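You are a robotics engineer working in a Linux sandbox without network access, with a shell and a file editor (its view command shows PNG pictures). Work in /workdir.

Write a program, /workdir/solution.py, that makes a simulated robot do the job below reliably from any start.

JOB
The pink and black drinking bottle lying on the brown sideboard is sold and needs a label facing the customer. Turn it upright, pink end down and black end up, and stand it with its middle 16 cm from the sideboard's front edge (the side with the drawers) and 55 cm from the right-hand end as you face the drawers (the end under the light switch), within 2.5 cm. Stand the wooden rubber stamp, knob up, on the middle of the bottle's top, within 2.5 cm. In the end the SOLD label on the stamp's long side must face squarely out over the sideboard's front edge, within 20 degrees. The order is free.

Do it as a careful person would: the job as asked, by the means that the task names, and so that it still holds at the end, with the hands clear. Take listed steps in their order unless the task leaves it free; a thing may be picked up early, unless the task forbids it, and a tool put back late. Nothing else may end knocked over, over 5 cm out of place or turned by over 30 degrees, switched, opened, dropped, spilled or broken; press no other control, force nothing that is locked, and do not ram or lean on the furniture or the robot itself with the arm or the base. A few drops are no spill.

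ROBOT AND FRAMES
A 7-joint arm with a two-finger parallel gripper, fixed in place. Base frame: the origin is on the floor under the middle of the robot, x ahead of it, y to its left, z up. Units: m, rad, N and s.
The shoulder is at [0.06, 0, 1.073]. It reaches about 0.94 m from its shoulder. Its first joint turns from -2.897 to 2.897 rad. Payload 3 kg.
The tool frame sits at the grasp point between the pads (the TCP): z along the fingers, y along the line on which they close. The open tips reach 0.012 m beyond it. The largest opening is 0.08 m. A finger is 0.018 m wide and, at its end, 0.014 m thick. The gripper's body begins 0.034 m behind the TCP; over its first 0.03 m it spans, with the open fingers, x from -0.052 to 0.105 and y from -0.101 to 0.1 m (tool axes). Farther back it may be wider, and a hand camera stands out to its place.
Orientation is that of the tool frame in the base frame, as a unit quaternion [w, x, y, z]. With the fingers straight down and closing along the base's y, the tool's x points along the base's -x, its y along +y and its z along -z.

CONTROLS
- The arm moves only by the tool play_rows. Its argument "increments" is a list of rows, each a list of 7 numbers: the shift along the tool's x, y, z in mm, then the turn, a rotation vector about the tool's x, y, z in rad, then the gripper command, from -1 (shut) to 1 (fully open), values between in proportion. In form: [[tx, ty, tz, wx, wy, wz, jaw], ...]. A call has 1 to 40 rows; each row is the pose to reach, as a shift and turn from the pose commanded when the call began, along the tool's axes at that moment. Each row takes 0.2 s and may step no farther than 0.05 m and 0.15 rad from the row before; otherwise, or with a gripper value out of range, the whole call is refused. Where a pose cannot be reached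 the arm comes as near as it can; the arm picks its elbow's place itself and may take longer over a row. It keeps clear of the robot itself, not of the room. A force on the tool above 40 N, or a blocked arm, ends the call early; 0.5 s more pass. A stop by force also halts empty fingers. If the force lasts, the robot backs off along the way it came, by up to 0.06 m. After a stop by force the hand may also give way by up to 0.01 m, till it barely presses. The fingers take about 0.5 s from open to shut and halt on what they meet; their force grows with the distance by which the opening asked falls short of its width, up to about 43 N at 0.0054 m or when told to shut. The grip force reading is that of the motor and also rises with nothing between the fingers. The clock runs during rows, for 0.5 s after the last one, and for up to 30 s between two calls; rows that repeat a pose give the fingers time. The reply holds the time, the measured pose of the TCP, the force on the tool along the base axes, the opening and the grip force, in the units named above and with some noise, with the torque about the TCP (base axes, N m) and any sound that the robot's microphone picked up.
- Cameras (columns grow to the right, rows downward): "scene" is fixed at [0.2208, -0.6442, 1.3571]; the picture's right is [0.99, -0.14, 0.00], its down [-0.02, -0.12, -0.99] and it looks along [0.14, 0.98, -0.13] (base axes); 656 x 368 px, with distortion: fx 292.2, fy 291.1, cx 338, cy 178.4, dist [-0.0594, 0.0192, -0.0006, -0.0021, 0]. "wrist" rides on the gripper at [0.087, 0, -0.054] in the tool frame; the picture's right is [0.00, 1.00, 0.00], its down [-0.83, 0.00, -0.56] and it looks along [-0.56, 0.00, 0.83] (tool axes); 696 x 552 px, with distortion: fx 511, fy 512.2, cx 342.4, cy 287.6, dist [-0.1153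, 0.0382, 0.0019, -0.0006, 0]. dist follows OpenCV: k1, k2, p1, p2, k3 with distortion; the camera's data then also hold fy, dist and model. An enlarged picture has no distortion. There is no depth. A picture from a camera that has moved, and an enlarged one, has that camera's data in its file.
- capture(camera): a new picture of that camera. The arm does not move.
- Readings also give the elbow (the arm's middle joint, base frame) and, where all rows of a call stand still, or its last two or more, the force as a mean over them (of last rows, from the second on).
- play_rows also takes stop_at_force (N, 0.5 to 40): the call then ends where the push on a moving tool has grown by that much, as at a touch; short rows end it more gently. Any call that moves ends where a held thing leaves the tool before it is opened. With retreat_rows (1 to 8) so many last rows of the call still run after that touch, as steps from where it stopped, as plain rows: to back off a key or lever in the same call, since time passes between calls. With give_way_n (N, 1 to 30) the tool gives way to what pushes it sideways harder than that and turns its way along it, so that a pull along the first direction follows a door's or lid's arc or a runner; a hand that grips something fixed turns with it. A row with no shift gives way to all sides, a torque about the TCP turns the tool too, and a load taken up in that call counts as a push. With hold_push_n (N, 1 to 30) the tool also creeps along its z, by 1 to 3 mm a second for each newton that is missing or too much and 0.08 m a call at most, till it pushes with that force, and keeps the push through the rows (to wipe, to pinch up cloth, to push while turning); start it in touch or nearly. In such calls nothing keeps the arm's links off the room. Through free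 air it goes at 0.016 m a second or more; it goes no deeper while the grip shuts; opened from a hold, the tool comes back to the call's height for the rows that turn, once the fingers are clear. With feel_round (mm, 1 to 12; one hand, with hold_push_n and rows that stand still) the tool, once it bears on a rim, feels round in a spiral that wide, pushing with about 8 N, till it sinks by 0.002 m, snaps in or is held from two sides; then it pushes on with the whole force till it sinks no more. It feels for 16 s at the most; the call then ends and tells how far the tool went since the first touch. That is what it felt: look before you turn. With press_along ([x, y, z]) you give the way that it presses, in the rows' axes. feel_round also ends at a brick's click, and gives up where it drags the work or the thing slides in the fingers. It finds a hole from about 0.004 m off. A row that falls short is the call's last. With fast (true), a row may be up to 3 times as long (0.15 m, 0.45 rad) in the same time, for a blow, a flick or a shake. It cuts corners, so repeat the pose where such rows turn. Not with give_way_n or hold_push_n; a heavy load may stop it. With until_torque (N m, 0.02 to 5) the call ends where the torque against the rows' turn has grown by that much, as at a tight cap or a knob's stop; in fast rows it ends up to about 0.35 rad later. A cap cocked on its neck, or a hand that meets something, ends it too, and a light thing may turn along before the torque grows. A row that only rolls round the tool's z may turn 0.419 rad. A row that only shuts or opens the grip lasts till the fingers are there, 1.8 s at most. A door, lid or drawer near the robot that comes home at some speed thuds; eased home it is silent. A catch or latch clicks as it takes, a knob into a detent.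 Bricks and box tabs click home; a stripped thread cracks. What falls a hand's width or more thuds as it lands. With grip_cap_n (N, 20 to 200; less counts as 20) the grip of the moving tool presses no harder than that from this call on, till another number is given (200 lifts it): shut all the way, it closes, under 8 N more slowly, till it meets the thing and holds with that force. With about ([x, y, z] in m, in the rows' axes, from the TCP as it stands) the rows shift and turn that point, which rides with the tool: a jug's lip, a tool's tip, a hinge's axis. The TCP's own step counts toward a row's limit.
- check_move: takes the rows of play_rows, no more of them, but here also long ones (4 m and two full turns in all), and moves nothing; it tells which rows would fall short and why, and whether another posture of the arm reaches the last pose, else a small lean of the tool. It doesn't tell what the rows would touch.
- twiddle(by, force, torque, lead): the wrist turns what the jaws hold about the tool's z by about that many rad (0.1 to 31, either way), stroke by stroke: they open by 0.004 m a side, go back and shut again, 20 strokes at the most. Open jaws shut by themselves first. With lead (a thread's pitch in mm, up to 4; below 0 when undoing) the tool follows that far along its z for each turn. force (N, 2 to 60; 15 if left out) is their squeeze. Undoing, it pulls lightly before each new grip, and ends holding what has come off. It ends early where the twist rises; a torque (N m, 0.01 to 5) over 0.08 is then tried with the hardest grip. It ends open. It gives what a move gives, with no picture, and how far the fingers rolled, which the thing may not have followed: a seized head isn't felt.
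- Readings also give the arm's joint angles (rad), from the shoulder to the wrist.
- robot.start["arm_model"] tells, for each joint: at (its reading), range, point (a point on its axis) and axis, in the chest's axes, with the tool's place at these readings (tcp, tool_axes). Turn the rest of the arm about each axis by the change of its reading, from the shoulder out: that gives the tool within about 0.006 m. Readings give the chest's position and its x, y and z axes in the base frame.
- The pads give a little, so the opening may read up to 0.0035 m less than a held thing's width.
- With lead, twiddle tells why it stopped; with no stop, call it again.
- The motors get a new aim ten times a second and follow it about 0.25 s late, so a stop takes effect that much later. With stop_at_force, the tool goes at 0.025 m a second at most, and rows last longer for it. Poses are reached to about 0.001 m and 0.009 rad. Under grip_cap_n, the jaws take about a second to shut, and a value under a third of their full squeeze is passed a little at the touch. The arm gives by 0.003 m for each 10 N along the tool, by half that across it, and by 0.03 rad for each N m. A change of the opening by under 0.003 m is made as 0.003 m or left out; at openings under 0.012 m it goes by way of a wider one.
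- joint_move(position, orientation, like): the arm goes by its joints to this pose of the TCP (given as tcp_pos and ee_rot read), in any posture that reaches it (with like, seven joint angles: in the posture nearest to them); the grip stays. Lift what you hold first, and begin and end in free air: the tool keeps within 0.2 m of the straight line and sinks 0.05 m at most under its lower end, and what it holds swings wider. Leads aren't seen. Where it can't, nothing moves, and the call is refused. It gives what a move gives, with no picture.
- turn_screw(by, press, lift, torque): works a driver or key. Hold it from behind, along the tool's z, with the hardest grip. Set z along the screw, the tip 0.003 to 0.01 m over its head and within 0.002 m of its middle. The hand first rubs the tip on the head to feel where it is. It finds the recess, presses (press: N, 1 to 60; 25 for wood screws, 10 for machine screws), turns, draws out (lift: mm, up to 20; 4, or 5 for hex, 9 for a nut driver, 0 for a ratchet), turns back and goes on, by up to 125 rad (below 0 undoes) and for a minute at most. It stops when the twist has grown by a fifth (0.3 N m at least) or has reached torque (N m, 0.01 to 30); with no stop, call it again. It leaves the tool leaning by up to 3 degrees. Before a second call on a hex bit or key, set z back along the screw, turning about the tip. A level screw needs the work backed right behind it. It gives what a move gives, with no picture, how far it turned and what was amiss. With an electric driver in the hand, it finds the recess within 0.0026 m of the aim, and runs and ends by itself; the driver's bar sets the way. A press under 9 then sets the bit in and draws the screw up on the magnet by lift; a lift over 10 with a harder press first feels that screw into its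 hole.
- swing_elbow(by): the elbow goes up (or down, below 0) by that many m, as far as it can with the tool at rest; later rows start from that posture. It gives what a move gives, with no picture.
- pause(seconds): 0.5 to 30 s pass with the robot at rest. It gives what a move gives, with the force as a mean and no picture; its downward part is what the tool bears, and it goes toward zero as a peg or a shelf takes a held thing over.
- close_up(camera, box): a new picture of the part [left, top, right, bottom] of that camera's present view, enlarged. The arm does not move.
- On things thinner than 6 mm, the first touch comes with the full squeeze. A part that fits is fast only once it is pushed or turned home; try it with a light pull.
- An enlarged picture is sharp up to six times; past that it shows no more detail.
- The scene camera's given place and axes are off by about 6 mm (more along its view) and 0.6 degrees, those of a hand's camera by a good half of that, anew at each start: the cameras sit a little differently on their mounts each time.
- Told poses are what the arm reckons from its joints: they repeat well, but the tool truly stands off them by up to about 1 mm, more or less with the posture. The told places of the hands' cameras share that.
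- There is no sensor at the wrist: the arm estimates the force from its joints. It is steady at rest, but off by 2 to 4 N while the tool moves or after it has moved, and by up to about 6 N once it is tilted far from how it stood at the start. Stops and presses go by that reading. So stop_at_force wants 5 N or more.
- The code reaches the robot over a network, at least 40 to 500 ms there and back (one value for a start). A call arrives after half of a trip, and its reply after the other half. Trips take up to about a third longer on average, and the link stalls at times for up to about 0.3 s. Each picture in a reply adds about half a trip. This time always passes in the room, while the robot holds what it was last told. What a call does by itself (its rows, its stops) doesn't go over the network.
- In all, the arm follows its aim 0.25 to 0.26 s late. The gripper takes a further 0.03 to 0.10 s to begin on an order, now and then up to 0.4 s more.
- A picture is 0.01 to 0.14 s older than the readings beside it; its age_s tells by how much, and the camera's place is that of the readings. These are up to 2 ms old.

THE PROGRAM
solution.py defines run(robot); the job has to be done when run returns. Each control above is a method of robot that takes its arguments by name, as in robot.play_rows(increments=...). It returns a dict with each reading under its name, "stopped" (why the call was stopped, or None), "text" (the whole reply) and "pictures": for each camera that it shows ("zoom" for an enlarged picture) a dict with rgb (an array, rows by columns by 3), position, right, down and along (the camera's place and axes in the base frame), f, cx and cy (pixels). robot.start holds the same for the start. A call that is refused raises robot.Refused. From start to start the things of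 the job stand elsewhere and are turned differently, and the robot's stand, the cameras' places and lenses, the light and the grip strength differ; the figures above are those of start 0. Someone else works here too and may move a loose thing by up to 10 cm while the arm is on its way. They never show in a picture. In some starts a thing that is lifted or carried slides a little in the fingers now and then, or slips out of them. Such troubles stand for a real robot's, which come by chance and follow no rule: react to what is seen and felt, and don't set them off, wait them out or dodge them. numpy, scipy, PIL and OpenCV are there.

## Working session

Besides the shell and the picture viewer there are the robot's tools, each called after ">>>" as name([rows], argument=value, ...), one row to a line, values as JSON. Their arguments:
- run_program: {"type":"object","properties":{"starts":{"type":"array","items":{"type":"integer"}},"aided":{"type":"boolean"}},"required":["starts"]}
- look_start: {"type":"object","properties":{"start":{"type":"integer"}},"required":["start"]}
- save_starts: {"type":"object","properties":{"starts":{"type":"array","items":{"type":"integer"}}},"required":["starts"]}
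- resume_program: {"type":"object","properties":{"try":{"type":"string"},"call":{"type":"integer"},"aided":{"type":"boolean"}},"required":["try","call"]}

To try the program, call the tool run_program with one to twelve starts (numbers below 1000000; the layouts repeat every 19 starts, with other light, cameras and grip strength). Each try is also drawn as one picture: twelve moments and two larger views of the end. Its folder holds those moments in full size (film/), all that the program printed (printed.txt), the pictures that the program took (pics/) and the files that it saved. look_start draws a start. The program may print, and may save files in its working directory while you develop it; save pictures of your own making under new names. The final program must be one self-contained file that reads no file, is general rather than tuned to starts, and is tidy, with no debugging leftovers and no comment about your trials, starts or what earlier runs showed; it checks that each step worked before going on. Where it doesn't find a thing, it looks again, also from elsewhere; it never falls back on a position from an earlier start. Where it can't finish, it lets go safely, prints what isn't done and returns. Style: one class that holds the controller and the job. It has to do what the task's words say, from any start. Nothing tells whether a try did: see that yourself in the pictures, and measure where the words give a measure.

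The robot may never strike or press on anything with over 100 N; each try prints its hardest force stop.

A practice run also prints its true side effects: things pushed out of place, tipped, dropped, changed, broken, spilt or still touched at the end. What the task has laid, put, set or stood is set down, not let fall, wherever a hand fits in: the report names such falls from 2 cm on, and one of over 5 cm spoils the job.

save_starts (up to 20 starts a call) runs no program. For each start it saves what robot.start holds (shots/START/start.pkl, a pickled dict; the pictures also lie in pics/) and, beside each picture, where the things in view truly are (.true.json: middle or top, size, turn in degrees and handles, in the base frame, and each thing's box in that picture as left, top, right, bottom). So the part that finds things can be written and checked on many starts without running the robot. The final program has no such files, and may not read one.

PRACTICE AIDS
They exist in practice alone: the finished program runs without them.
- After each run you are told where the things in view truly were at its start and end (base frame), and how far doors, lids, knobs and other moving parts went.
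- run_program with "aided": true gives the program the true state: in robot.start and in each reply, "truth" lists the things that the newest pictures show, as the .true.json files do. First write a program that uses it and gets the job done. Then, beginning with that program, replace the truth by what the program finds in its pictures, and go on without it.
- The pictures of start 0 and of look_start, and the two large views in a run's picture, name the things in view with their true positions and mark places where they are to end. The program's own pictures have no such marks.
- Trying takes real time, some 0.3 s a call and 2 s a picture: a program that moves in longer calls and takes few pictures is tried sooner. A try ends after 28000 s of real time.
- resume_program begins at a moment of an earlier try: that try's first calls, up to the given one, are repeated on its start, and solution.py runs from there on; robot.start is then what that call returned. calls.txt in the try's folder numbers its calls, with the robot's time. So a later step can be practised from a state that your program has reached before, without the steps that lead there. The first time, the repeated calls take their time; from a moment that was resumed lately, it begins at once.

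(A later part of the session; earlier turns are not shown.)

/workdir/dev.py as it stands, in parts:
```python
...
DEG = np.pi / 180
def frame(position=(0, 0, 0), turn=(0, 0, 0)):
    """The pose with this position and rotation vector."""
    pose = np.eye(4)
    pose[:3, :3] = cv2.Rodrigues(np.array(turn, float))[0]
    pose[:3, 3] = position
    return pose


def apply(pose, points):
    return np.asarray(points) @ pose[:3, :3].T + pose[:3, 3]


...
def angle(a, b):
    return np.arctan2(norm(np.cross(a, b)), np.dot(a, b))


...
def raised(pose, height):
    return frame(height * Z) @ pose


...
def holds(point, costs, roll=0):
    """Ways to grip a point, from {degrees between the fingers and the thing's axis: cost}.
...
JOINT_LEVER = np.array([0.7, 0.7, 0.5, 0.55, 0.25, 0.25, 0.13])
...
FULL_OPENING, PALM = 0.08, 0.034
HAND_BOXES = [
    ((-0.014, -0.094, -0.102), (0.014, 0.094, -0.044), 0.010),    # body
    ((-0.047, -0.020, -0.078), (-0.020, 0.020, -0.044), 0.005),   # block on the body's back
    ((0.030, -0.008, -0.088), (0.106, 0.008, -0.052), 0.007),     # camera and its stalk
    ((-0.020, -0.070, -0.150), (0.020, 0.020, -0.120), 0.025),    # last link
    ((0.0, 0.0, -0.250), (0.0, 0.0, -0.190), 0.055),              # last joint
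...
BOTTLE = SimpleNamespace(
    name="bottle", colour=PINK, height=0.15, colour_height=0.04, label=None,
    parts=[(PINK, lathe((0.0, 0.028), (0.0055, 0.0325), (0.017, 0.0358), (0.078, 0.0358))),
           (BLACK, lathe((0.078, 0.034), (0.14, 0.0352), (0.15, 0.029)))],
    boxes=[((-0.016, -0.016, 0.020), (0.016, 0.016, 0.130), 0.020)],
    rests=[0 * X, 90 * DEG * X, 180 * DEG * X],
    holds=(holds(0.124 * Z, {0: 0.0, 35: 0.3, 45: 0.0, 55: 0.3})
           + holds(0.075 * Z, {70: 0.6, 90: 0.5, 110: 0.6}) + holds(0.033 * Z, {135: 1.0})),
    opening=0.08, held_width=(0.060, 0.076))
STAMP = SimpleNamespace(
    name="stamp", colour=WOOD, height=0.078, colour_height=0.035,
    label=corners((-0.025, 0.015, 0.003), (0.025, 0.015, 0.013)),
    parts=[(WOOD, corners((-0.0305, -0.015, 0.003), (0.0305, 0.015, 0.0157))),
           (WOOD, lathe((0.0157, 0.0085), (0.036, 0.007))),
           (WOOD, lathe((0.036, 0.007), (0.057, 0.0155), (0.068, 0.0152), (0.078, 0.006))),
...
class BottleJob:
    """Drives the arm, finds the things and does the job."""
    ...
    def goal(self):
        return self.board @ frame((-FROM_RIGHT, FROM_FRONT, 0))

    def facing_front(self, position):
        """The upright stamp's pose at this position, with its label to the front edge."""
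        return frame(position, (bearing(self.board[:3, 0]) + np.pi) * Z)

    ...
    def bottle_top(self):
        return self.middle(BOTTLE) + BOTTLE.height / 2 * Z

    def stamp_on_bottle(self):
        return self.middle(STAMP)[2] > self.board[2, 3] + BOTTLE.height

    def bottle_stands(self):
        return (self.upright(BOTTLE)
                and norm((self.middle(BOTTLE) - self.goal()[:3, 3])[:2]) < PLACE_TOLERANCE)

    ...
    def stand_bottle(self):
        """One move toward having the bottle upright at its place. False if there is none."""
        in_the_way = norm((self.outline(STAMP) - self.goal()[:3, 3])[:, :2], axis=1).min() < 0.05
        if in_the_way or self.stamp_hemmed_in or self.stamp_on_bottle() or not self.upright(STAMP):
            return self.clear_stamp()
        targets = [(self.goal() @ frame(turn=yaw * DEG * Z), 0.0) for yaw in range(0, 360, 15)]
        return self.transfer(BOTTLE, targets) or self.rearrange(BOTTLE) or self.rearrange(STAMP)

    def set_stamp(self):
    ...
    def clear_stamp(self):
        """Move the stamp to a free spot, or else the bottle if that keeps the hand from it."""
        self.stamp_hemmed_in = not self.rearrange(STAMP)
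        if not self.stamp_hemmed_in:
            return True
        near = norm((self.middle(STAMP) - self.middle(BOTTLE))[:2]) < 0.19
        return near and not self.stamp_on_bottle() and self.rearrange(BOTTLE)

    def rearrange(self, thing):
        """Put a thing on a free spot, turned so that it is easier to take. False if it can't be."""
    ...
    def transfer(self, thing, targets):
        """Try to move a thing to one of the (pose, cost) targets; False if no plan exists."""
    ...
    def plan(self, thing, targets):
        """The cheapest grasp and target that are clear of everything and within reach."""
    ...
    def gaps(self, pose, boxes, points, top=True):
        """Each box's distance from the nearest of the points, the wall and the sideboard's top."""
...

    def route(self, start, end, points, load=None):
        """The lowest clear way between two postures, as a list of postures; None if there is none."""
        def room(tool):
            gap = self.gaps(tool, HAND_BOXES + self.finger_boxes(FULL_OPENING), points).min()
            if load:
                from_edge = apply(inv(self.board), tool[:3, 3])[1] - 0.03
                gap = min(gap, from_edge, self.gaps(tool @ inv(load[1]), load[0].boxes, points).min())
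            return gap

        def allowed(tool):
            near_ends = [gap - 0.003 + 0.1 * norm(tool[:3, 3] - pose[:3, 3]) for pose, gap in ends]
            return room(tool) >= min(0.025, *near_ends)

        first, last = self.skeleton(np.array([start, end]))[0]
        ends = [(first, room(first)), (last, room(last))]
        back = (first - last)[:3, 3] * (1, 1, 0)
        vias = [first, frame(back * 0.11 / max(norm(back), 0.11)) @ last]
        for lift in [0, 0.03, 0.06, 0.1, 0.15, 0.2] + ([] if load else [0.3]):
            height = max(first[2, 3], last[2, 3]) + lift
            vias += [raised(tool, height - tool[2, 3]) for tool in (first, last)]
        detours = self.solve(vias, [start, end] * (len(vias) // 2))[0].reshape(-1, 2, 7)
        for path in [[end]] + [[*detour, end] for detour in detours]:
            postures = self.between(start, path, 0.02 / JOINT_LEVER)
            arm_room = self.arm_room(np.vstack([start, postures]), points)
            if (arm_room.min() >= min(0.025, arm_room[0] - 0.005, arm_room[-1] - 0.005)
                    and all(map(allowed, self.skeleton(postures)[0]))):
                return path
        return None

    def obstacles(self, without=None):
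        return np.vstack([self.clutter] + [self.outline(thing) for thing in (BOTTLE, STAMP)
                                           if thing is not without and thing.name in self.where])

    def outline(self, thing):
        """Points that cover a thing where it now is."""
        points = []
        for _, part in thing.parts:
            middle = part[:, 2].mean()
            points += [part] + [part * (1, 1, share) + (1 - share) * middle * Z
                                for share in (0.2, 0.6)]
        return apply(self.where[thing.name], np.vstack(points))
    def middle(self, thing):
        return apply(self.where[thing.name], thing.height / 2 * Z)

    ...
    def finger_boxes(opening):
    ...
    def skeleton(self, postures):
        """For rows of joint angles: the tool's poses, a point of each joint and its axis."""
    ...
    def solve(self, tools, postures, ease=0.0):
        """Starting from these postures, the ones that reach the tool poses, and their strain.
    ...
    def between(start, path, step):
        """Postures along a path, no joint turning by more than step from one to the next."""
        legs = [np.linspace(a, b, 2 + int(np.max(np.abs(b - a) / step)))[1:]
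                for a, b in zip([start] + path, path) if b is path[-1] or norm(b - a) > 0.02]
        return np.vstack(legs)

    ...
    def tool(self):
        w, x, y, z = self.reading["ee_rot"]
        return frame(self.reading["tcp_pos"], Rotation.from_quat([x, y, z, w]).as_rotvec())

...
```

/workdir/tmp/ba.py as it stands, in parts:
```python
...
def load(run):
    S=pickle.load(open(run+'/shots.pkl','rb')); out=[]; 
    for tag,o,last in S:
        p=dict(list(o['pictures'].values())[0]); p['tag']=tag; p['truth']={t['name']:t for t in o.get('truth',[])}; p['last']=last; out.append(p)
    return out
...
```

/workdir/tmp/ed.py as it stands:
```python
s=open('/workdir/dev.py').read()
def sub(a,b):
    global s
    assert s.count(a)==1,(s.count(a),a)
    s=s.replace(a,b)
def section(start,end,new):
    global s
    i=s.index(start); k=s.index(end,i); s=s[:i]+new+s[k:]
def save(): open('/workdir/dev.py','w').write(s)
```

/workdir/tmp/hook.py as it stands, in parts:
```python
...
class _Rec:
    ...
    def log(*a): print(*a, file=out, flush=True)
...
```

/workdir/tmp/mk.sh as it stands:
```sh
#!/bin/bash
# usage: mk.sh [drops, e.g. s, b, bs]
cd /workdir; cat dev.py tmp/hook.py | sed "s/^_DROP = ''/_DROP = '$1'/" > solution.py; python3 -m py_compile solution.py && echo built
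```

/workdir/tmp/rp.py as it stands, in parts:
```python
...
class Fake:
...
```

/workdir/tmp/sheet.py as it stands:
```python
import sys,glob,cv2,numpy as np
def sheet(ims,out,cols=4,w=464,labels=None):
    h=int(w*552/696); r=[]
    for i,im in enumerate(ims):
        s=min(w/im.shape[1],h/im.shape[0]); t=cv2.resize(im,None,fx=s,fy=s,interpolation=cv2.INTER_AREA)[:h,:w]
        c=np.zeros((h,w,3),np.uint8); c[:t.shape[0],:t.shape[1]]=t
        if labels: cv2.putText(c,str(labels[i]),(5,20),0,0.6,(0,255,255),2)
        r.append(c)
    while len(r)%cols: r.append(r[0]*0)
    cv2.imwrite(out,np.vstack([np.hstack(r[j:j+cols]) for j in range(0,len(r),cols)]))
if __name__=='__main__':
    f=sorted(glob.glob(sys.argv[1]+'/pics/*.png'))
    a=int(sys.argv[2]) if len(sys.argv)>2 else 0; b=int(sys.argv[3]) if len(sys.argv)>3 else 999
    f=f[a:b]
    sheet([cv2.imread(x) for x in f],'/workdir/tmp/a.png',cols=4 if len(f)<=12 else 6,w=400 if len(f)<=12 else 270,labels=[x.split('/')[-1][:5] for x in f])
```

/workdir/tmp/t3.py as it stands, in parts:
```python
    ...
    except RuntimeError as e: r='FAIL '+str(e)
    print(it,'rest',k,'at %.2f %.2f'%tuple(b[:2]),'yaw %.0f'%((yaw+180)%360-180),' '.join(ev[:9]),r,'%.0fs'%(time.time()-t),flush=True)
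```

```bash
cd /workdir/tmp && cat > e7.py <<'E'
from ed import *
sub("+ holds(0.075 * Z, {70: 0.6, 90: 0.5, 110: 0.6}) + holds(0.033 * Z, {135: 1.0})),","+ holds(0.075 * Z, {90: 0.5}) + holds(0.026 * Z, {125: 1.0, 135: 1.0, 180: 1.0})),")
save()
E
python3 e7.py; sed -i "s/' '.join(ev\[:9\])/' '.join(ev[:22])/" t3.py
export OMP_NUM_THREADS=1 OPENBLAS_NUM_THREADS=1; (timeout 480 python3 t3.py b 0 20 > s0.txt 2>&1 &) ; timeout 480 python3 t3.py b 20 20 > s1.txt 2>&1; sleep 20; cat s0.txt s1.txt | sed 's/ q5 [^]]*//g; s/x x x x x/X/g; s/up(-0.55,0.16)/G/g; s/ z0\.[0-9]*//g; s/ s\[[0-9>]* G\] ok/ ok/'
```

```text
0 rest 1 at -0.60 0.19 yaw -128 b[45>45 G] ok 3s
1 rest 1 at -0.63 0.06 yaw 117 x x x b[0>0 LIE(-0.80,0.18)] b[35>55 G] ok 6s
2 rest 1 at -0.69 0.25 yaw 37 x x x b[35>35 LIE(-0.86,0.08)] b[45>45 G] ok 7s
3 rest 0 at -0.62 0.13 yaw 45 b[0>0 G] ok 8s
4 rest 2 at -0.51 0.24 yaw -41 x x x b[55>38 LIE(-0.71,0.15)] b[45>45 G] ok 10s
5 rest 1 at -0.68 0.22 yaw 66 x x x b[15>15 LIE(-0.80,0.18)] b[35>55 G] ok 5s
6 rest 1 at -0.89 0.17 yaw -101 b[45>45 G] ok 4s
7 rest 1 at -0.68 0.10 yaw 98 x x x b[0>0 LIE(-0.83,0.17)] b[35>55 G] ok 6s
8 rest 1 at -0.78 0.15 yaw 131 x x x b[0>0 LIE(-0.84,0.18)] b[35>55 G] ok 6s
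9 rest 1 at -0.62 0.20 yaw 105 x x x b[0>0 LIE(-0.80,0.18)] b[35>55 G] ok 4s
10 rest 2 at -0.73 0.20 yaw -150 x x x b[55>38 LIE(-0.75,0.17)] b[45>45 G] ok 8s
11 rest 1 at -0.55 0.13 yaw -45 b[38>55 G] ok 3s
12 rest 1 at -0.59 0.25 yaw 116 x x x b[15>15 LIE(-0.80,0.18)] b[35>55 G] ok 5s
13 rest 1 at -0.57 0.19 yaw 83 x x x b[0>0 LIE(-0.80,0.18)] b[35>55 G] ok 4s
14 rest 1 at -0.66 0.23 yaw -28 b[45>45 G] ok 4s
15 rest 1 at -0.79 0.10 yaw 69 x x x b[0>0 LIE(-0.83,0.17)] b[35>55 G] ok 5s
16 rest 1 at -0.57 0.27 yaw -70 b[35>55 G] ok 2s
17 rest 1 at -0.71 0.07 yaw -167 x x x b[0>0 LIE(-0.80,0.18)] b[35>55 G] ok 19s
18 rest 1 at -0.60 0.08 yaw 33 b[45>45 G] ok 4s
19 rest 1 at -0.62 0.12 yaw 108 x x x b[0>0 LIE(-0.83,0.17)] b[35>55 G] ok 6s
20 rest 1 at -0.74 0.10 yaw 161 x x x b[0>0 LIE(-0.82,0.18)] b[35>55 G] ok 7s
21 rest 1 at -0.73 0.08 yaw 128 x x x b[0>0 LIE(-0.80,0.18)] b[35>55 G] ok 7s
22 rest 1 at -0.78 0.12 yaw -153 b[45>45 G] ok 5s
23 rest 1 at -0.58 0.23 yaw 82 x x x b[0>0 LIE(-0.83,0.17)] b[35>55 G] ok 7s
24 rest 1 at -0.76 0.16 yaw -79 b[45>45 G] ok 4s
25 rest 0 at -0.57 0.13 yaw 45 b[0>0 G] ok 7s
26 rest 1 at -0.56 0.32 yaw -141 b[35>55 G] ok 6s
27 rest 1 at -0.57 0.08 yaw -112 b[35>55 G] ok 8s
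28 rest 1 at -0.68 0.13 yaw 94 x x x b[0>0 LIE(-0.80,0.18)] b[35>55 G] ok 5s
29 rest 0 at -0.67 0.16 yaw 45 b[0>0 G] ok 5s
30 rest 1 at -0.75 0.16 yaw -70 b[35>55 G] ok 4s
31 rest 2 at -0.61 0.09 yaw 159 x x x b[55>38 LIE(-0.74,0.16)] b[35>55 G] ok 8s
32 rest 1 at -0.66 0.24 yaw -19 b[45>45 G] ok 2s
33 rest 1 at -0.61 0.18 yaw -20 b[35>55 G] ok 2s
34 rest 0 at -0.43 0.22 yaw 45 b[0>0 G] ok 6s
35 rest 1 at -0.56 0.25 yaw -60 b[45>45 G] ok 3s
36 rest 1 at -0.68 0.16 yaw -82 b[45>45 G] ok 2s
37 rest 1 at -0.78 0.24 yaw 13 x x x b[30>30 LIE(-0.83,0.18)] b[35>55 G] ok 4s
38 rest 1 at -0.59 0.19 yaw -135 b[45>45 G] ok 5s
39 rest 1 at -0.64 0.10 yaw -31 b[45>45 G] ok 4s
```

```bash
cd /workdir/tmp && ./mk.sh b
```

```text
built
```

>>> run_program(starts=[15,16,17,19,20,21], aided=true)

```text
start 15: the program ran to its end; ended at 185 s after 113 calls; force stops 0; side effects: none; picture: runs/017_start15/film.png
truly, at the start (base frame, m): child flask middle [0.385, 0.711, 0.836], turned 135.0 degrees; sideboard top top [0.492, 0.676, 0.8], turned -45.0 degrees; rubber stamp middle [0.537, 0.397, 0.839], turned -115.0 degrees
truly, at the end (base frame, m): child flask middle [0.536, 0.564, 0.875], turned 111.0 degrees; sideboard top top [0.492, 0.676, 0.8], turned -45.0 degrees; rubber stamp middle [0.537, 0.566, 0.989], turned -45.0 degrees
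truly, parts that move: radio tuning knob turns from 0 (shut) to 270 (open) degrees: 0 at the start, 0 to 0 on the way, 0 at the end; radio volume knob turns from 0 (shut) to 270 (open) degrees: 0 at the start, 0 to 0 on the way, 0 at the end; top sideboard drawer slides from 0 (shut) to 328 (open) mm: 0 at the start, 0 to 0 on the way, 0 at the end; rechargeable desk fan speed dial turns from 0 (shut) to 120 (open) degrees: 0 at the start, 0 to 0 on the way, 0 at the end; rechargeable desk fan vanes turns from 0 (shut) to 180 (open) degrees: 0 at the start, 0 to 0 on the way, 0 at the end

start 16: the program ran to its end; ended at 259 s after 145 calls; force stops 0; side effects: none; picture: runs/017_start16/film.png
truly, at the start (base frame, m): child flask middle [0.315, 0.711, 0.836], turned 135.0 degrees; sideboard top top [0.421, 0.676, 0.8], turned -45.0 degrees; rubber stamp middle [0.564, 0.378, 0.839], turned -115.0 degrees; tall stick tin middle [0.757, 0.191, 0.895], turned 135.0 degrees
truly, at the end (base frame, m): child flask middle [0.458, 0.56, 0.875], turned 125.0 degrees; sideboard top top [0.421, 0.676, 0.8], turned -45.0 degrees; rubber stamp middle [0.459, 0.56, 0.989], turned -45.0 degrees
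truly, parts that move: radio tuning knob turns from 0 (shut) to 270 (open) degrees: 0 at the start, 0 to 0 on the way, 0 at the end; radio volume knob turns from 0 (shut) to 270 (open) degrees: 0 at the start, 0 to 0 on the way, 0 at the end; top sideboard drawer slides from 0 (shut) to 328 (open) mm: 0 at the start, 0 to 0 on the way, 0 at the end; second socket switch turns from -7 (shut) to 7 (open) degrees: 7 at the start, 7 to 7 on the way, 7 at the end; rechargeable desk fan vanes turns from 0 (shut) to 180 (open) degrees: 0 at the start, 0 to 0 on the way, 0 at the end; socket switch turns from -7 (shut) to 7 (open) degrees: -7 at the start, -7 to -7 on the way, -7 at the end; rechargeable desk fan speed dial turns from 0 (shut) to 120 (open) degrees: 0 at the start, 0 to 0 on the way, 0 at the end; right sideboard door turns from 0 (shut) to 108 (open) degrees: 0 at the start, 0 to 0 on the way, 0 at the end

start 17: the program ran to its end; ended at 706 s after 338 calls; force stops 0; side effects: none; picture: runs/017_start17/film.png
truly, at the start (base frame, m): child flask middle [0.315, 0.711, 0.836], turned 135.0 degrees; sideboard top top [0.421, 0.676, 0.8], turned -45.0 degrees; rubber stamp middle [0.588, 0.334, 0.839], turned -115.0 degrees; tall stick tin middle [0.757, 0.191, 0.895], turned 135.0 degrees
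truly, at the end (base frame, m): child flask middle [0.452, 0.76, 0.836], turned 72.0 degrees; sideboard top top [0.421, 0.676, 0.8], turned -45.0 degrees; rubber stamp middle [0.295, 0.652, 0.839], turned -45.0 degrees
truly, parts that move: radio tuning knob turns from 0 (shut) to 270 (open) degrees: 0 at the start, 0 to 0.1 on the way, 0.1 at the end; radio volume knob turns from 0 (shut) to 270 (open) degrees: 0 at the start, 0 to 0 on the way, 0 at the end; top sideboard drawer slides from 0 (shut) to 328 (open) mm: 0 at the start, 0 to 0 on the way, 0 at the end; rechargeable desk fan speed dial turns from 0 (shut) to 120 (open) degrees: 0 at the start, 0 to 0 on the way, 0 at the end; rechargeable desk fan vanes turns from 0 (shut) to 180 (open) degrees: 0 at the start, 0 to 0 on the way, 0 at the end; right sideboard door turns from 0 (shut) to 108 (open) degrees: 0 at the start, 0 to 0 on the way, 0 at the end
Not done: the bottle does not stand at its place; the stamp does not stand on the bottle with its label to the front (too many attempts).

start 19: the program ran to its end; ended at 215 s after 136 calls; force stops 0; side effects: none; picture: runs/017_start19/film.png
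truly, at the start (base frame, m): child flask middle [0.35, 0.675, 0.836], turned 135.0 degrees; sideboard top top [0.457, 0.641, 0.8], turned -45.0 degrees; rubber stamp middle [0.734, 0.303, 0.839], turned -115.0 degrees
truly, at the end (base frame, m): child flask middle [0.492, 0.523, 0.875], turned 127.0 degrees; sideboard top top [0.457, 0.641, 0.8], turned -45.0 degrees; rubber stamp middle [0.491, 0.523, 0.989], turned -46.0 degrees
truly, parts that move: radio tuning knob turns from 0 (shut) to 270 (open) degrees: 0 at the start, 0 to 0 on the way, 0 at the end; radio volume knob turns from 0 (shut) to 270 (open) degrees: 0 at the start, 0 to 0 on the way, 0 at the end; rechargeable desk fan speed dial turns from 0 (shut) to 120 (open) degrees: 0 at the start, 0 to 0 on the way, 0 at the end

start 20: the program ran to its end; ended at 447 s after 275 calls; force stops 0; side effects: stamp tipped; stamp on the floor; flask was dropped, not set down; stamp was dropped, not set down; picture: runs/017_start20/film.png
truly, at the start (base frame, m): child flask middle [0.244, 0.711, 0.836], turned 135.0 degrees; sideboard top top [0.351, 0.676, 0.8], turned -45.0 degrees; rubber stamp middle [0.568, 0.245, 0.839], turned -115.0 degrees; tall stick tin middle [0.686, 0.191, 0.895], turned 135.0 degrees; ink pad middle [0.608, 0.452, 0.808], turned -45.0 degrees
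truly, at the end (base frame, m): child flask middle [0.388, 0.559, 0.875], turned 126.0 degrees; sideboard top top [0.351, 0.676, 0.8], turned -45.0 degrees
truly, parts that move: radio tuning knob turns from 0 (shut) to 270 (open) degrees: 0 at the start, 0 to 0 on the way, 0 at the end; radio volume knob turns from 0 (shut) to 270 (open) degrees: 0 at the start, 0 to 0 on the way, 0 at the end; top sideboard drawer slides from 0 (shut) to 328 (open) mm: 0 at the start, 0 to 0 on the way, 0 at the end; middle sideboard drawer slides from 0 (shut) to 328 (open) mm: 0 at the start, 0 to 0 on the way, 0 at the end; right sideboard door turns from 0 (shut) to 108 (open) degrees: 0 at the start, 0 to 0 on the way, 0 at the end; rechargeable desk fan vanes turns from 0 (shut) to 180 (open) degrees: 0 at the start, 0 to 0 on the way, 0 at the end; second socket switch turns from -7 (shut) to 7 (open) degrees: 7 at the start, 7 to 7 on the way, 7 at the end; rechargeable desk fan speed dial turns from 0 (shut) to 120 (open) degrees: 0 at the start, 0 to 0 on the way, 0 at the end
Not done: the stamp does not stand on the bottle with its label to the front (the stamp is not to be seen on the sideboard).

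start 21: the program ran to its end; ended at 217 s after 143 calls; force stops 0; side effects: none; picture: runs/017_start21/film.png
truly, at the start (base frame, m): child flask middle [0.385, 0.711, 0.836], turned 135.0 degrees; sideboard top top [0.492, 0.676, 0.8], turned -45.0 degrees; rubber stamp middle [0.569, 0.481, 0.839], turned -115.0 degrees
truly, at the end (base frame, m): child flask middle [0.526, 0.559, 0.875], turned 82.0 degrees; sideboard top top [0.492, 0.676, 0.8], turned -45.0 degrees; rubber stamp middle [0.528, 0.558, 0.989], turned -45.0 degrees
truly, parts that move: top sideboard drawer slides from 0 (shut) to 328 (open) mm: 0 at the start, 0 to 0 on the way, 0 at the end; radio tuning knob turns from 0 (shut) to 270 (open) degrees: 0 at the start, 0 to 0 on the way, 0 at the end; radio volume knob turns from 0 (shut) to 270 (open) degrees: 0 at the start, 0 to 0 on the way, 0 at the end
```

```bash
cd /workdir; python3 tmp/sum.py 017 | cut -c1-1300; grep -v -E "OFFPOSTURE|recognise|sharpen False|inspect" runs/017_start20/log.txt | tail -42 | cut -c1-190
```

```text
15 L15 B [45/-136>45/120] INJECT at [0.521 0.552 0.97 ] LET_GO . . S [0/110>0/-180] h(2,1,w27,0.98) . . t185.1 lo 0.69 
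16 L16 B [45/-136>45/120] INJECT at [0.286 0.67  0.988] THUD LET_GO . . . B [45/-135>45/135] h(2,1,w71,0.92) . . S [0/80>0/150] h(1,1,w27,0.99) . . t258.7 lo 0.65 
17 L17 B [45/-137>45/105] INJECT at [0.379 0.618 0.982] THUD LET_GO . . B NOPLAN REARRANGE B NOPLAN B NOPLAN B NOPLAN B NOPLAN REARRANGE S [30/5>30/55] h(4,4,w25,0.91) . . B NOPLAN REARRANGE B NOPLAN B NOPLAN B NOPLAN B NOPLAN REARRANGE S [0/-171>0/-150] h(1,3,w29,0.99) . . B NOPLAN REARRANGE B NOPLAN B NOPLAN B NOPLAN B NOPLAN REARRANGE S [0/103>0/105] h(1,0,w28,0.98) . . B NOPLAN REARRANGE B NOPLAN B NOPLAN B NOPLAN B NOPLAN REARRANGE S [0/103>0/105] h(2,1,w29,0.98) . . B NOPLAN REARRANGE B NOPLAN B NOPLAN B NOPLAN B NOPLAN REARRANGE S [0/104>0/105] h(1,1,w28,0.98) . . B NOPLAN REARRANGE B NOPLAN B NOPLAN B NOPLAN B NOPLAN REARRANGE S [0/102>0/105] h(1,1,w28,0.98) . . B NOPLAN REARRANGE B NOPLAN B NOPLAN B NOPLAN B NOPLAN REARRANGE S [0/104>0/105] h(1,3,w26,0.98) . . B NOPLAN REARRANGE B NOPLAN B NOPLAN B NOPLAN B NOPLAN REARRANGE S [0/104>0/105] h(2,0,w29,0.98) . . B NOPLAN REARRANGE B NOPLAN B NOPLAN B NOPLAN B NOPLAN REARRANGE S [0/104>0/105] h(1,2,w26,0.98) . . B NOPLAN REARRANGE B NOPLAN B NOPLAN B NOPLAN B NOPLAN REARRANGE S [0/103>0/105] h(1,2,w28,0.97) . . LET_GO t705.8 lo 0.78 Not done: the bottle does not stand at its place; the stamp does not stand on the bottle with its label to the front (too many attempts).
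19 L0 B [45/-136>45/120] INJECT at [0.333 0.633 0.988] THUD LET_GO . . . B [45/-147>45/135] h(2,1,w71,0.94) . . S [0/-41>0/30] h(0,2,w26,0.86) . . t214.6 lo 0.79 
20 L1 REFUSED joint_move it found no way there B [45/-135>45/135] INJECT at [0.304 0.634 0.976] THUD LET_GO . . B [45/-160>45/135] h(3,1,w71,0.96) . . S [10/4>10/75] STOP:the held thing left the tool; the commanded p THUD !follow LET_GO . . S NOPLAN REARRANGE S NOPLAN S NOPLAN S [15/30>15/167] STOP:the held thing left the tool; the commanded p THUD !follow LET_GO THUD . !rec !rec SEARCH !rec !rec !rec !travel !rec !rec !rec !rec REFUSED joint_move it found no way there REFUSED joint_move it found no way there STOP:None reach [-0.0119  0.3734  1.3725] [1.1, -0 !rec !rec SEARCH !rec !travel !rec !rec !rec !rec REFUSED joint_move it found no way there !rec REFUSED joint_move it found no way there STOP:None reach [-0.0134  0.3729  1.3734] [0.5, -0 !rec !rec !rec !rec SEARCH !rec !travel !rec !rec !rec !rec REFUSED joint_move it found no way there !rec REFUSED joint_move it found no way there STOP:None reach [-0.0108  0.3731  1.3731] [1.2, -0 !follow !travel !rec !rec !rec !rec LET_GO t446.9 lo 0.59 Not done: the stamp does not stand on the bottle with its label to the front (the stamp is not to be seen on the sideboard).
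21 L2 B [45/-136>45/90] INJECT at [0.364 0.668 0.989] THUD LET_GO . . B [45/-156>45/90] h(1,1,w71,0.97) . . . . . S [20/95>20/165] h(2,1,w26,0.98) . . t217.3 lo 0.68 
 < transfer False   pic 31 cpu 0.2
 > transfer stamp call 129 pic 31 t 217.9
  < plan  grasp@[0.024 0.001 0.008] pick [15.  0. 30.] place [ 15.   0. 167.] n 1 3  pic 31 cpu 1.2
  > pick stamp call 129 pic 31 t 217.9
   < still_there True stamp [0.388 0.454 0.815] tilt 90 yaw 30 err [-1.  0. -1.] truth tilt 89 yaw 30.0 m0.79 pic 32 cpu 0.1
   < still_there True stamp [0.388 0.454 0.815] tilt 90 yaw 30 err [-1.  0. -1.] truth tilt 89 yaw 30.0 m0.59 pic 33 cpu 0.1
  < pick True w 0.0165 q [ 1.26  0.4  -0.31  2.45  0.02  0.08  0.45]  pic 33 cpu 0.2
  > carry stamp call 137 pic 33 t 232.6
   stop the held thing left the tool; the commanded pose is now the measured one  [0.2651 0.6663 0.9966] [0.3, -1.3, -2.0]
   THUD
   < follow False   pic 33 cpu 0.0
  < carry False w 0.0 q [ 1.21  0.52  0.04  1.52  0.14  1.1  -1.47]  pic 33 cpu 0.3
  > let_go stamp call 143 pic 33 t 243.2
   THUD
   < release None   pic 33 cpu 0.0
  < let_go None   pic 33 cpu 0.0
 < transfer True   pic 33 cpu 1.7
< rearrange True   pic 33 cpu 2.2
 < sharpen True bottle [0.386 0.56  0.874] tilt 0 yaw -136 err [-2.  1. -1.] truth tilt 0 yaw 126.0 m0.94 pic 35 cpu 0.2
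 > search stamp call 156 pic 37 t 262.7
  < travel False   pic 40 cpu 0.0
   REFUSED joint_move it found no way there; nothing moved
   REFUSED joint_move it found no way there; nothing moved
   stop None reach [-0.0119  0.3734  1.3725] [1.1, -0.3, -0.1]
 < search None   pic 48 cpu 4.9
 > search stamp call 198 pic 50 t 333.7
  < travel False   pic 51 cpu 0.0
   REFUSED joint_move it found no way there; nothing moved
   REFUSED joint_move it found no way there; nothing moved
   stop None reach [-0.0134  0.3729  1.3734] [0.5, -0.2, -1.1]
 < search None   pic 61 cpu 5.5
 > search stamp call 236 pic 63 t 394.1
  < travel False   pic 64 cpu 0.0
   REFUSED joint_move it found no way there; nothing moved
   REFUSED joint_move it found no way there; nothing moved
   stop None reach [-0.0108  0.3731  1.3731] [1.2, -0.4, 0.4]
    < move False   pic 69 cpu 0.0
   < follow False   pic 69 cpu 0.0
  < travel False   pic 69 cpu 0.1
> let_go  call 266 pic 73 t 442.8
< let_go None   pic 73 cpu 0.0
END t 446.9 calls 268 pics 73 cpu 58.696936441
```

```bash
cd /workdir/tmp && cat > v.py <<'E'
from rp import *
import glob,json
for d in sorted(glob.glob('/workdir/runs/01[4-7]_*')):
    if 'REFUSED' not in open(d+'/log.txt').read(): continue
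    try: st,calls=pickle.load(open(d+'/rec.pkl','rb'))
    except: continue
    last=st; k=0
    for i,(n,kw,o) in enumerate(calls):
        if o is None and k<3:
            k+=1; nx=calls[i+1][2] if i+1<len(calls) else None
            print(d[-11:],i,'from',np.round(last['joint angles'],2),np.round(last['tcp_pos'],2),'to',np.round(kw['like'],2),np.round(kw['position'],2),'then',nx and np.round(nx['joint angles'],2))
        if o and 'joint angles' in o: last=o
    del calls
print(st['arm_model']['range'])
for n in range(19):
    T={}
    for f in glob.glob('/workdir/shots/%d/**/*.true.json'%n,recursive=True):
        x=json.load(open(f)); x=x if isinstance(x,list) else x.get('things',x)
        T.update({t['name']:t for t in x})
    try:
        top=np.array(T['sideboard top'].get('centre',T['sideboard top'].get('top'))); g=top+(0.038,-0.117,0); d=np.array(T['rubber stamp']['centre'])-g
        print(n,'(%.3f %.3f)'%(d@U-.55,d@V+.16),end='  ')
    except Exception as e: print(n,'?',end=' ')
E
timeout 200 python3 v.py; grep -v -E "OFFPOSTURE|recognise|sharpen False|inspect" ../runs/017_start20/log.txt | sed -n 5,42p | cut -c1-170
```

```text
/014_start2 120 from [-0.65  0.19  1.25  1.97 -2.52 -0.03 -0.76] [0.56 0.39 1.13] to [-1.07 -0.25  1.6   1.71 -2.65 -0.46 -0.34] [0.52 0.41 1.22] then [-0.68  0.19  1.28  1.96 -2.53 -0.05 -0.74]
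 < plan  grasp@[0.    0.003 0.127] pick [  45.    0. -135.] place [ 45.   0. 135.] n 1 3  pic 12 cpu 2.2
 > pick bottle call 32 pic 12 t 44.6
  < still_there True bottle [0.244 0.712 0.835] tilt 90 yaw 135 err [ 0.  1. -1.] truth tilt 90 yaw 135.0 m0.89 pic 13 cpu 0.1
  < still_there True bottle [0.246 0.713 0.835] tilt 90 yaw 135 err [ 1.  2. -1.] truth tilt 90 yaw 135.0 m0.97 pic 14 cpu 0.1
 < pick True w 0.0711 q [ 1.39  0.65 -0.04  1.84 -1.68  0.37 -1.01]  pic 14 cpu 0.3
 > carry bottle call 42 pic 14 t 74.5
   INJECT at [0.304 0.634 0.976]
   THUD
 < carry False w 0.0 q [ 1.23  0.35 -0.03  1.99 -1.03  0.42 -1.34]  pic 14 cpu 0.3
 > let_go bottle call 52 pic 14 t 88.7
  < release None   pic 14 cpu 0.0
 < let_go None   pic 14 cpu 0.0
< transfer True   pic 14 cpu 2.9
 < sharpen True bottle [0.359 0.665 0.835] tilt 90 yaw 110 err [-1.  0. -1.] truth tilt 90 yaw 111.0 m0.73 pic 16 cpu 0.2
 < sharpen True stamp [0.567 0.246 0.838] tilt 0 yaw -116 err [-1.  1. -1.] truth tilt 0 yaw -115.0 m0.91 pic 18 cpu 0.3
> transfer bottle call 67 pic 18 t 113.0
 < plan  grasp@[0.    0.003 0.127] pick [  45.    0. -160.] place [ 45.   0. 135.] n 3 3  pic 18 cpu 1.9
 > pick bottle call 67 pic 18 t 113.0
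  < still_there True bottle [0.361 0.666 0.835] tilt 90 yaw 111 err [ 1.  1. -1.] truth tilt 90 yaw 111.0 m0.86 pic 19 cpu 0.1
  < still_there True bottle [0.363 0.667 0.835] tilt 90 yaw 111 err [ 2.  1. -1.] truth tilt 90 yaw 111.0 m0.97 pic 20 cpu 0.2
 < pick True w 0.0711 q [ 1.33  0.67 -0.09  1.81 -1.36  0.55 -1.06]  pic 20 cpu 0.3
 > carry bottle call 77 pic 20 t 132.5
   < measure_hold None shift [-0.6 -0.6 -2.4] turn [ 0.3 -0.7  0.2] w 0.0708 m0.96 pic 21 cpu 0.2
   stop stopped in row 13: the force on the tool changed by as much as was asked; the commanded pose now lies on the row's line, as far along as the tool got  [0.3905 0.5
   < move False   pic 21 cpu 0.0
   < release None   pic 21 cpu 0.0
  < set_down True w 0.0801 q [ 0.66  0.4   0.13  1.86  0.88  1.08 -2.08]  pic 21 cpu 0.3
 < carry True w 0.0801 q [ 0.66  0.4   0.13  1.86  0.88  1.08 -2.08]  pic 21 cpu 0.6
< transfer True   pic 21 cpu 2.8
 < sharpen True bottle [0.387 0.56  0.874] tilt 0 yaw -154 err [-1.  1. -1.] truth tilt 0 yaw 126.0 m0.87 pic 23 cpu 0.2
 < sharpen True stamp [0.568 0.245 0.838] tilt 0 yaw -116 err [-0.  0. -1.] truth tilt 0 yaw -115.0 m0.92 pic 25 cpu 0.2
> transfer stamp call 104 pic 25 t 176.8
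 < plan  grasp@[ 0.    -0.001  0.047] pick [10.  0.  4.] place [10.  0. 75.] n 1 3  pic 25 cpu 2.5
 > pick stamp call 104 pic 25 t 176.8
  < still_there True stamp [0.568 0.246 0.838] tilt 0 yaw -115 err [-0.  1. -1.] truth tilt 0 yaw -115.0 m0.96 pic 26 cpu 0.1
  < still_there True stamp [0.568 0.246 0.838] tilt 0 yaw -115 err [-0.  1. -1.] truth tilt 0 yaw -115.0 m0.96 pic 27 cpu 0.1
 < pick True w 0.0251 q [ 0.54  0.38 -0.09  2.28 -0.1   0.33  0.48]  pic 27 cpu 0.3
 > carry stamp call 112 pic 27 t 192.0Traceback (most recent call last):
  File "/workdir/tmp/v.py", line 11, in <module>
    print(d[-11:],i,'from',np.round(last['joint angles'],2),np.round(last['tcp_pos'],2),'to',np.round(kw['like'],2),np.round(kw['position'],2),'then',nx and np.round(nx['joint angles'],2))
                                                                                                                                                                      ~~^^^^^^^^^^^^^^^^
KeyError: 'joint angles'
```

```bash
cd /workdir/tmp && sed -i "s/nx and np.round(nx\['joint angles'\],2)/nx and np.round(nx.get('joint angles',0),2)/" v.py; timeout 200 python3 v.py; cat ../runs/017_start20/calls.txt | sed -n '44,53p;138,147p' | cut -c1-200
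```

```text
/014_start2 120 from [-0.65  0.19  1.25  1.97 -2.52 -0.03 -0.76] [0.56 0.39 1.13] to [-1.07 -0.25  1.6   1.71 -2.65 -0.46 -0.34] [0.52 0.41 1.22] then [-0.68  0.19  1.28  1.96 -2.53 -0.05 -0.74]
/014_start9 5 from [ 0.96 -0.58  0.05  1.94  0.04  1.6  -0.03] [0.25 0.33 1.35] to [ 1.42 -0.57  0.05  1.94  0.03  1.6  -0.03] [0.09 0.38 1.35] then 0
015_start10 5 from [ 1.03 -0.58  0.01  1.94  0.01  1.6  -0.01] [0.25 0.33 1.35] to [ 1.44 -0.57  0.05  1.94  0.03  1.6  -0.03] [0.08 0.38 1.35] then [ 1.47 -0.56  0.03  1.93  0.02  1.6  -0.02]
016_start10 5 from [ 1.01 -0.57  0.02  1.94  0.02  1.6  -0.02] [0.25 0.33 1.35] to [ 1.44 -0.57  0.05  1.94  0.03  1.6  -0.03] [0.08 0.38 1.35] then [ 1.47 -0.57  0.03  1.94  0.01  1.6  -0.02]
017_start20 6 from [ 1.24 -0.58  0.06  1.94  0.04  1.6  -0.04] [0.14 0.37 1.35] to [ 1.47 -0.57  0.05  1.94  0.03  1.6  -0.03] [0.07 0.38 1.35] then [ 1.45 -0.57  0.06  1.94  0.04  1.61 -0.03]
017_start20 181 from [ 1.03 -0.55  0.05  1.87  0.04  1.65 -0.04] [0.22 0.34 1.37] to [ 1.57 -0.55  0.06  1.87  0.04  1.65 -0.04] [0.02 0.38 1.37] then [ 2.16 -0.58 -0.29  1.86 -0.21  1.67  0.2 ]
017_start20 184 from [ 2.16 -0.58 -0.29  1.86 -0.21  1.67  0.2 ] [0.02 0.38 1.37] to [ 1.66 -0.55  0.07  1.87  0.05  1.65 -0.05] [-0.02  0.37  1.37] then [ 2.82 -0.74 -0.56  1.84 -0.47  1.78  0.45]
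[[-2.86234, 2.86234], [-1.72788, 1.72788], [-2.86234, 2.86234], [0.10472, 3.03687], [-2.86234, 2.86234], [-0.57596, 3.12414], [-3.64774, 2.07694]]
0 (-0.225 0.173)  1 (-0.201 0.065)  2 (-0.467 0.132)  3 (-0.419 0.209)  4 (-0.255 0.089)  5 (-0.341 0.031)  6 (-0.456 0.210)  7 (-0.211 0.145)  8 (-0.276 0.053)  9 (-0.186 0.134)  10 (-0.408 0.120)  11 (-0.407 0.077)  12 (-0.435 0.280)  13 (-0.389 0.095)  14 (-0.218 0.166)  15 (-0.430 0.050)  16 (-0.348 0.106)  17 (-0.300 0.092)  18 (-0.450 0.022)  44 78.5 s joint_move
45 79.8 s joint_move
46 81.0 s joint_move
47 82.3 s joint_move
48 83.6 s joint_move
49 84.9 s play_rows
50 86.2 s play_rows
51 87.2 s play_rows
52 88.7 s play_rows
53 90.2 s play_rows
138 234.2 s play_rows
139 236.1 s joint_move
140 237.9 s joint_move
141 239.8 s joint_move
142 241.6 s joint_move
143 243.2 s joint_move
144 244.7 s play_rows
145 247.4 s play_rows
146 248.6 s play_rows
147 250.7 s joint_move
```

```bash
cd /workdir/tmp && cat > e8.py <<'E'
from ed import *
section('    def route(self','    def obstacles(','''    def route(self, start, end, points, load=None):
        """A clear way between two postures, as a list of postures; None if there is none."""
        def room(tool):
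            gap = self.gaps(tool, HAND_BOXES + self.finger_boxes(FULL_OPENING), points).min()
            if load:
                from_edge = apply(inv(self.board), tool[:3, 3])[1] - 0.03
                gap = min(gap, from_edge, self.gaps(tool @ inv(load[1]), load[0].boxes, points).min())
            return gap

        def allowed(tool):
            near_ends = [gap - 0.003 + 0.1 * norm(tool[:3, 3] - pose[:3, 3]) for pose, gap in ends]
            return room(tool) >= min(0.025, *near_ends)

        def fall_risk(path):
            """Lowest for a way that keeps the load low and away from the front edge."""
            poses = inv(self.board) @ self.skeleton(self.between(start, path, step))[0] @ inv(load[1])
            _, inward, height = (poses[:, :3, 3] + load[0].height / 2 * poses[:, :3, 2]).T
            return np.sum(height + np.exp(-(inward / (0.02 + 0.45 * height)) ** 2))

        step = 0.02 / JOINT_LEVER
        first, last = self.skeleton(np.array([start, end]))[0]
        ends = [(first, room(first)), (last, room(last))]
        detours = self.detours(first, last, load)
        paths = [[end]] + [[*vias, end] for vias
                           in self.solve(detours, [start, end] * len(detours))[0].reshape(-1, 2, 7)]
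        for path in sorted(paths, key=fall_risk) if load else paths:
            postures = self.between(start, path, step)
            arm_room = self.arm_room(np.vstack([start, postures]), points)
            if (arm_room.min() >= min(0.025, arm_room[0] - 0.005, arm_room[-1] - 0.005)
                    and all(map(allowed, self.skeleton(postures)[0]))):
                return path
        return None

    def detours(self, first, last, load):
        """Pairs of poses by way of which the tool might get from one pose to another."""
        back = (first - last)[:3, 3] * (1, 1, 0)
        detours = [(first, frame(back * 0.11 / max(norm(back), 0.11)) @ last)]
        for lift in [0, 0.03, 0.06, 0.1] + ([] if load else [0.15, 0.2, 0.3]):
            height = max(first[2, 3], last[2, 3]) + lift
            detours.append([raised(tool, height - tool[2, 3]) for tool in (first, last)])
        if load and last[2, 3] > first[2, 3] + 0.1:
            for side, distance, turned in product((-1, 1), (0.11, 0.14, 0.17, 0.2), (first, last)):
                beside = frame(self.board[:3, :2] @ (side * distance, 0.02)) @ last
                below = turned.copy()
                below[:3, 3] = (*beside[:2, 3], first[2, 3])
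                detours.append((below, beside))
        return detours

''')
sub('''        return self.transfer(BOTTLE, targets) or self.rearrange(BOTTLE) or self.rearrange(STAMP)
''','''        return (self.transfer(BOTTLE, targets) or self.rearrange(BOTTLE)
                or (self.crowded() and self.rearrange(STAMP)))
''')
sub('''        near = norm((self.middle(STAMP) - self.middle(BOTTLE))[:2]) < 0.19
        return near and not self.stamp_on_bottle() and self.rearrange(BOTTLE)
''','''        return ((self.crowded() or self.bottle_stands()) and not self.stamp_on_bottle()
                and self.rearrange(BOTTLE))
''')
sub('''    def bottle_stands(self):''','''    def crowded(self):
        """Whether the two things are too close together for the hand to pass between them."""
        return norm((self.middle(STAMP) - self.middle(BOTTLE))[:2]) < 0.17

    def bottle_stands(self):''')
save()
E
python3 e8.py; cat > t4.py <<'E'
from rp import *
S=[(-0.225,0.173),(-0.201,0.065),(-0.467,0.132),(-0.419,0.209),(-0.255,0.089),(-0.341,0.031),(-0.456,0.210),(-0.211,0.145),(-0.276,0.053),(-0.186,0.134),(-0.408,0.120),(-0.407,0.077),(-0.435,0.280),(-0.389,0.095),(-0.218,0.166),(-0.430,0.050),(-0.348,0.106),(-0.300,0.092),(-0.450,0.022)]
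st,*x=pickle.load(open('case6.pkl','rb')); j=BottleJob(Fake(st)); j.mount,j.board,j.depth,j.clutter,j.where,j.reading=x
j.where['bottle']=j.goal()
for n,(a,b) in enumerate(S):
    j.where['stamp']=frame(apply(j.board,(a,b,0)),65*DEG*Z); t=time.time()
    p=j.plan(STAMP,[(j.facing_front(j.bottle_top()),0.0)])
    if not p: print(n,'none'); continue
    T=inv(j.board)@j.skeleton(np.array(p.carry))[0]@inv(p.grasp)
    print(n,(a,b),'tilt %.0f'%(angle(p.grasp[:3,2],-Z)/DEG),np.round(T[:-1,:3,3],2).tolist(),'%.1fs'%(time.time()-t))
E
timeout 300 python3 t4.py
```

```text
0 (-0.225, 0.173) tilt 0 [[-0.23, 0.17, 0.03], [-0.44, 0.16, 0.18]] 4.0s
1 (-0.201, 0.065) tilt 10 [[-0.2, 0.07, 0.03], [-0.44, 0.13, 0.18]] 3.9s
2 (-0.467, 0.132) tilt 20 [[-0.44, 0.18, 0.03], [-0.44, 0.18, 0.18]] 2.2s
3 (-0.419, 0.209) tilt 0 [[-0.42, 0.21, 0.03], [-0.45, 0.2, 0.18]] 2.9s
4 (-0.255, 0.089) tilt 0 [[-0.26, 0.09, 0.03], [-0.44, 0.13, 0.18]] 4.3s
5 (-0.341, 0.031) tilt 0 [[-0.44, 0.18, 0.03], [-0.44, 0.18, 0.18]] 3.2s
6 (-0.456, 0.21) tilt 10 [[-0.46, 0.21, 0.18], [-0.55, 0.16, 0.18]] 2.0s
7 (-0.211, 0.145) tilt 0 [[-0.21, 0.14, 0.03], [-0.44, 0.16, 0.18]] 3.1s
8 (-0.276, 0.053) tilt 0 [[-0.28, 0.05, 0.03], [-0.45, 0.12, 0.18]] 3.9s
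9 (-0.186, 0.134) tilt 20 [[-0.19, 0.13, 0.03], [-0.44, 0.15, 0.18]] 2.9s
10 (-0.408, 0.12) tilt 0 [[-0.41, 0.12, 0.03], [-0.44, 0.13, 0.18]] 3.0s
11 (-0.407, 0.077) tilt 0 [[-0.41, 0.08, 0.03], [-0.45, 0.1, 0.18]] 3.1s
12 (-0.435, 0.28) tilt 20 [[-0.43, 0.28, 0.03], [-0.47, 0.24, 0.18]] 2.4s
13 (-0.389, 0.095) tilt 0 [[-0.39, 0.1, 0.03], [-0.45, 0.12, 0.18]] 3.2s
14 (-0.218, 0.166) tilt 0 [[-0.22, 0.17, 0.03], [-0.44, 0.16, 0.18]] 3.2s
15 (-0.43, 0.05) tilt 0 [[-0.43, 0.05, 0.03], [-0.47, 0.09, 0.18]] 3.0s
16 (-0.348, 0.106) tilt 0 [[-0.35, 0.11, 0.03], [-0.44, 0.13, 0.18]] 3.7s
17 (-0.3, 0.092) tilt 0 [[-0.3, 0.09, 0.03], [-0.44, 0.13, 0.18]] 3.8s
18 (-0.45, 0.022) tilt 0 [[-0.44, 0.18, 0.03], [-0.44, 0.18, 0.18]] 2.6s
```

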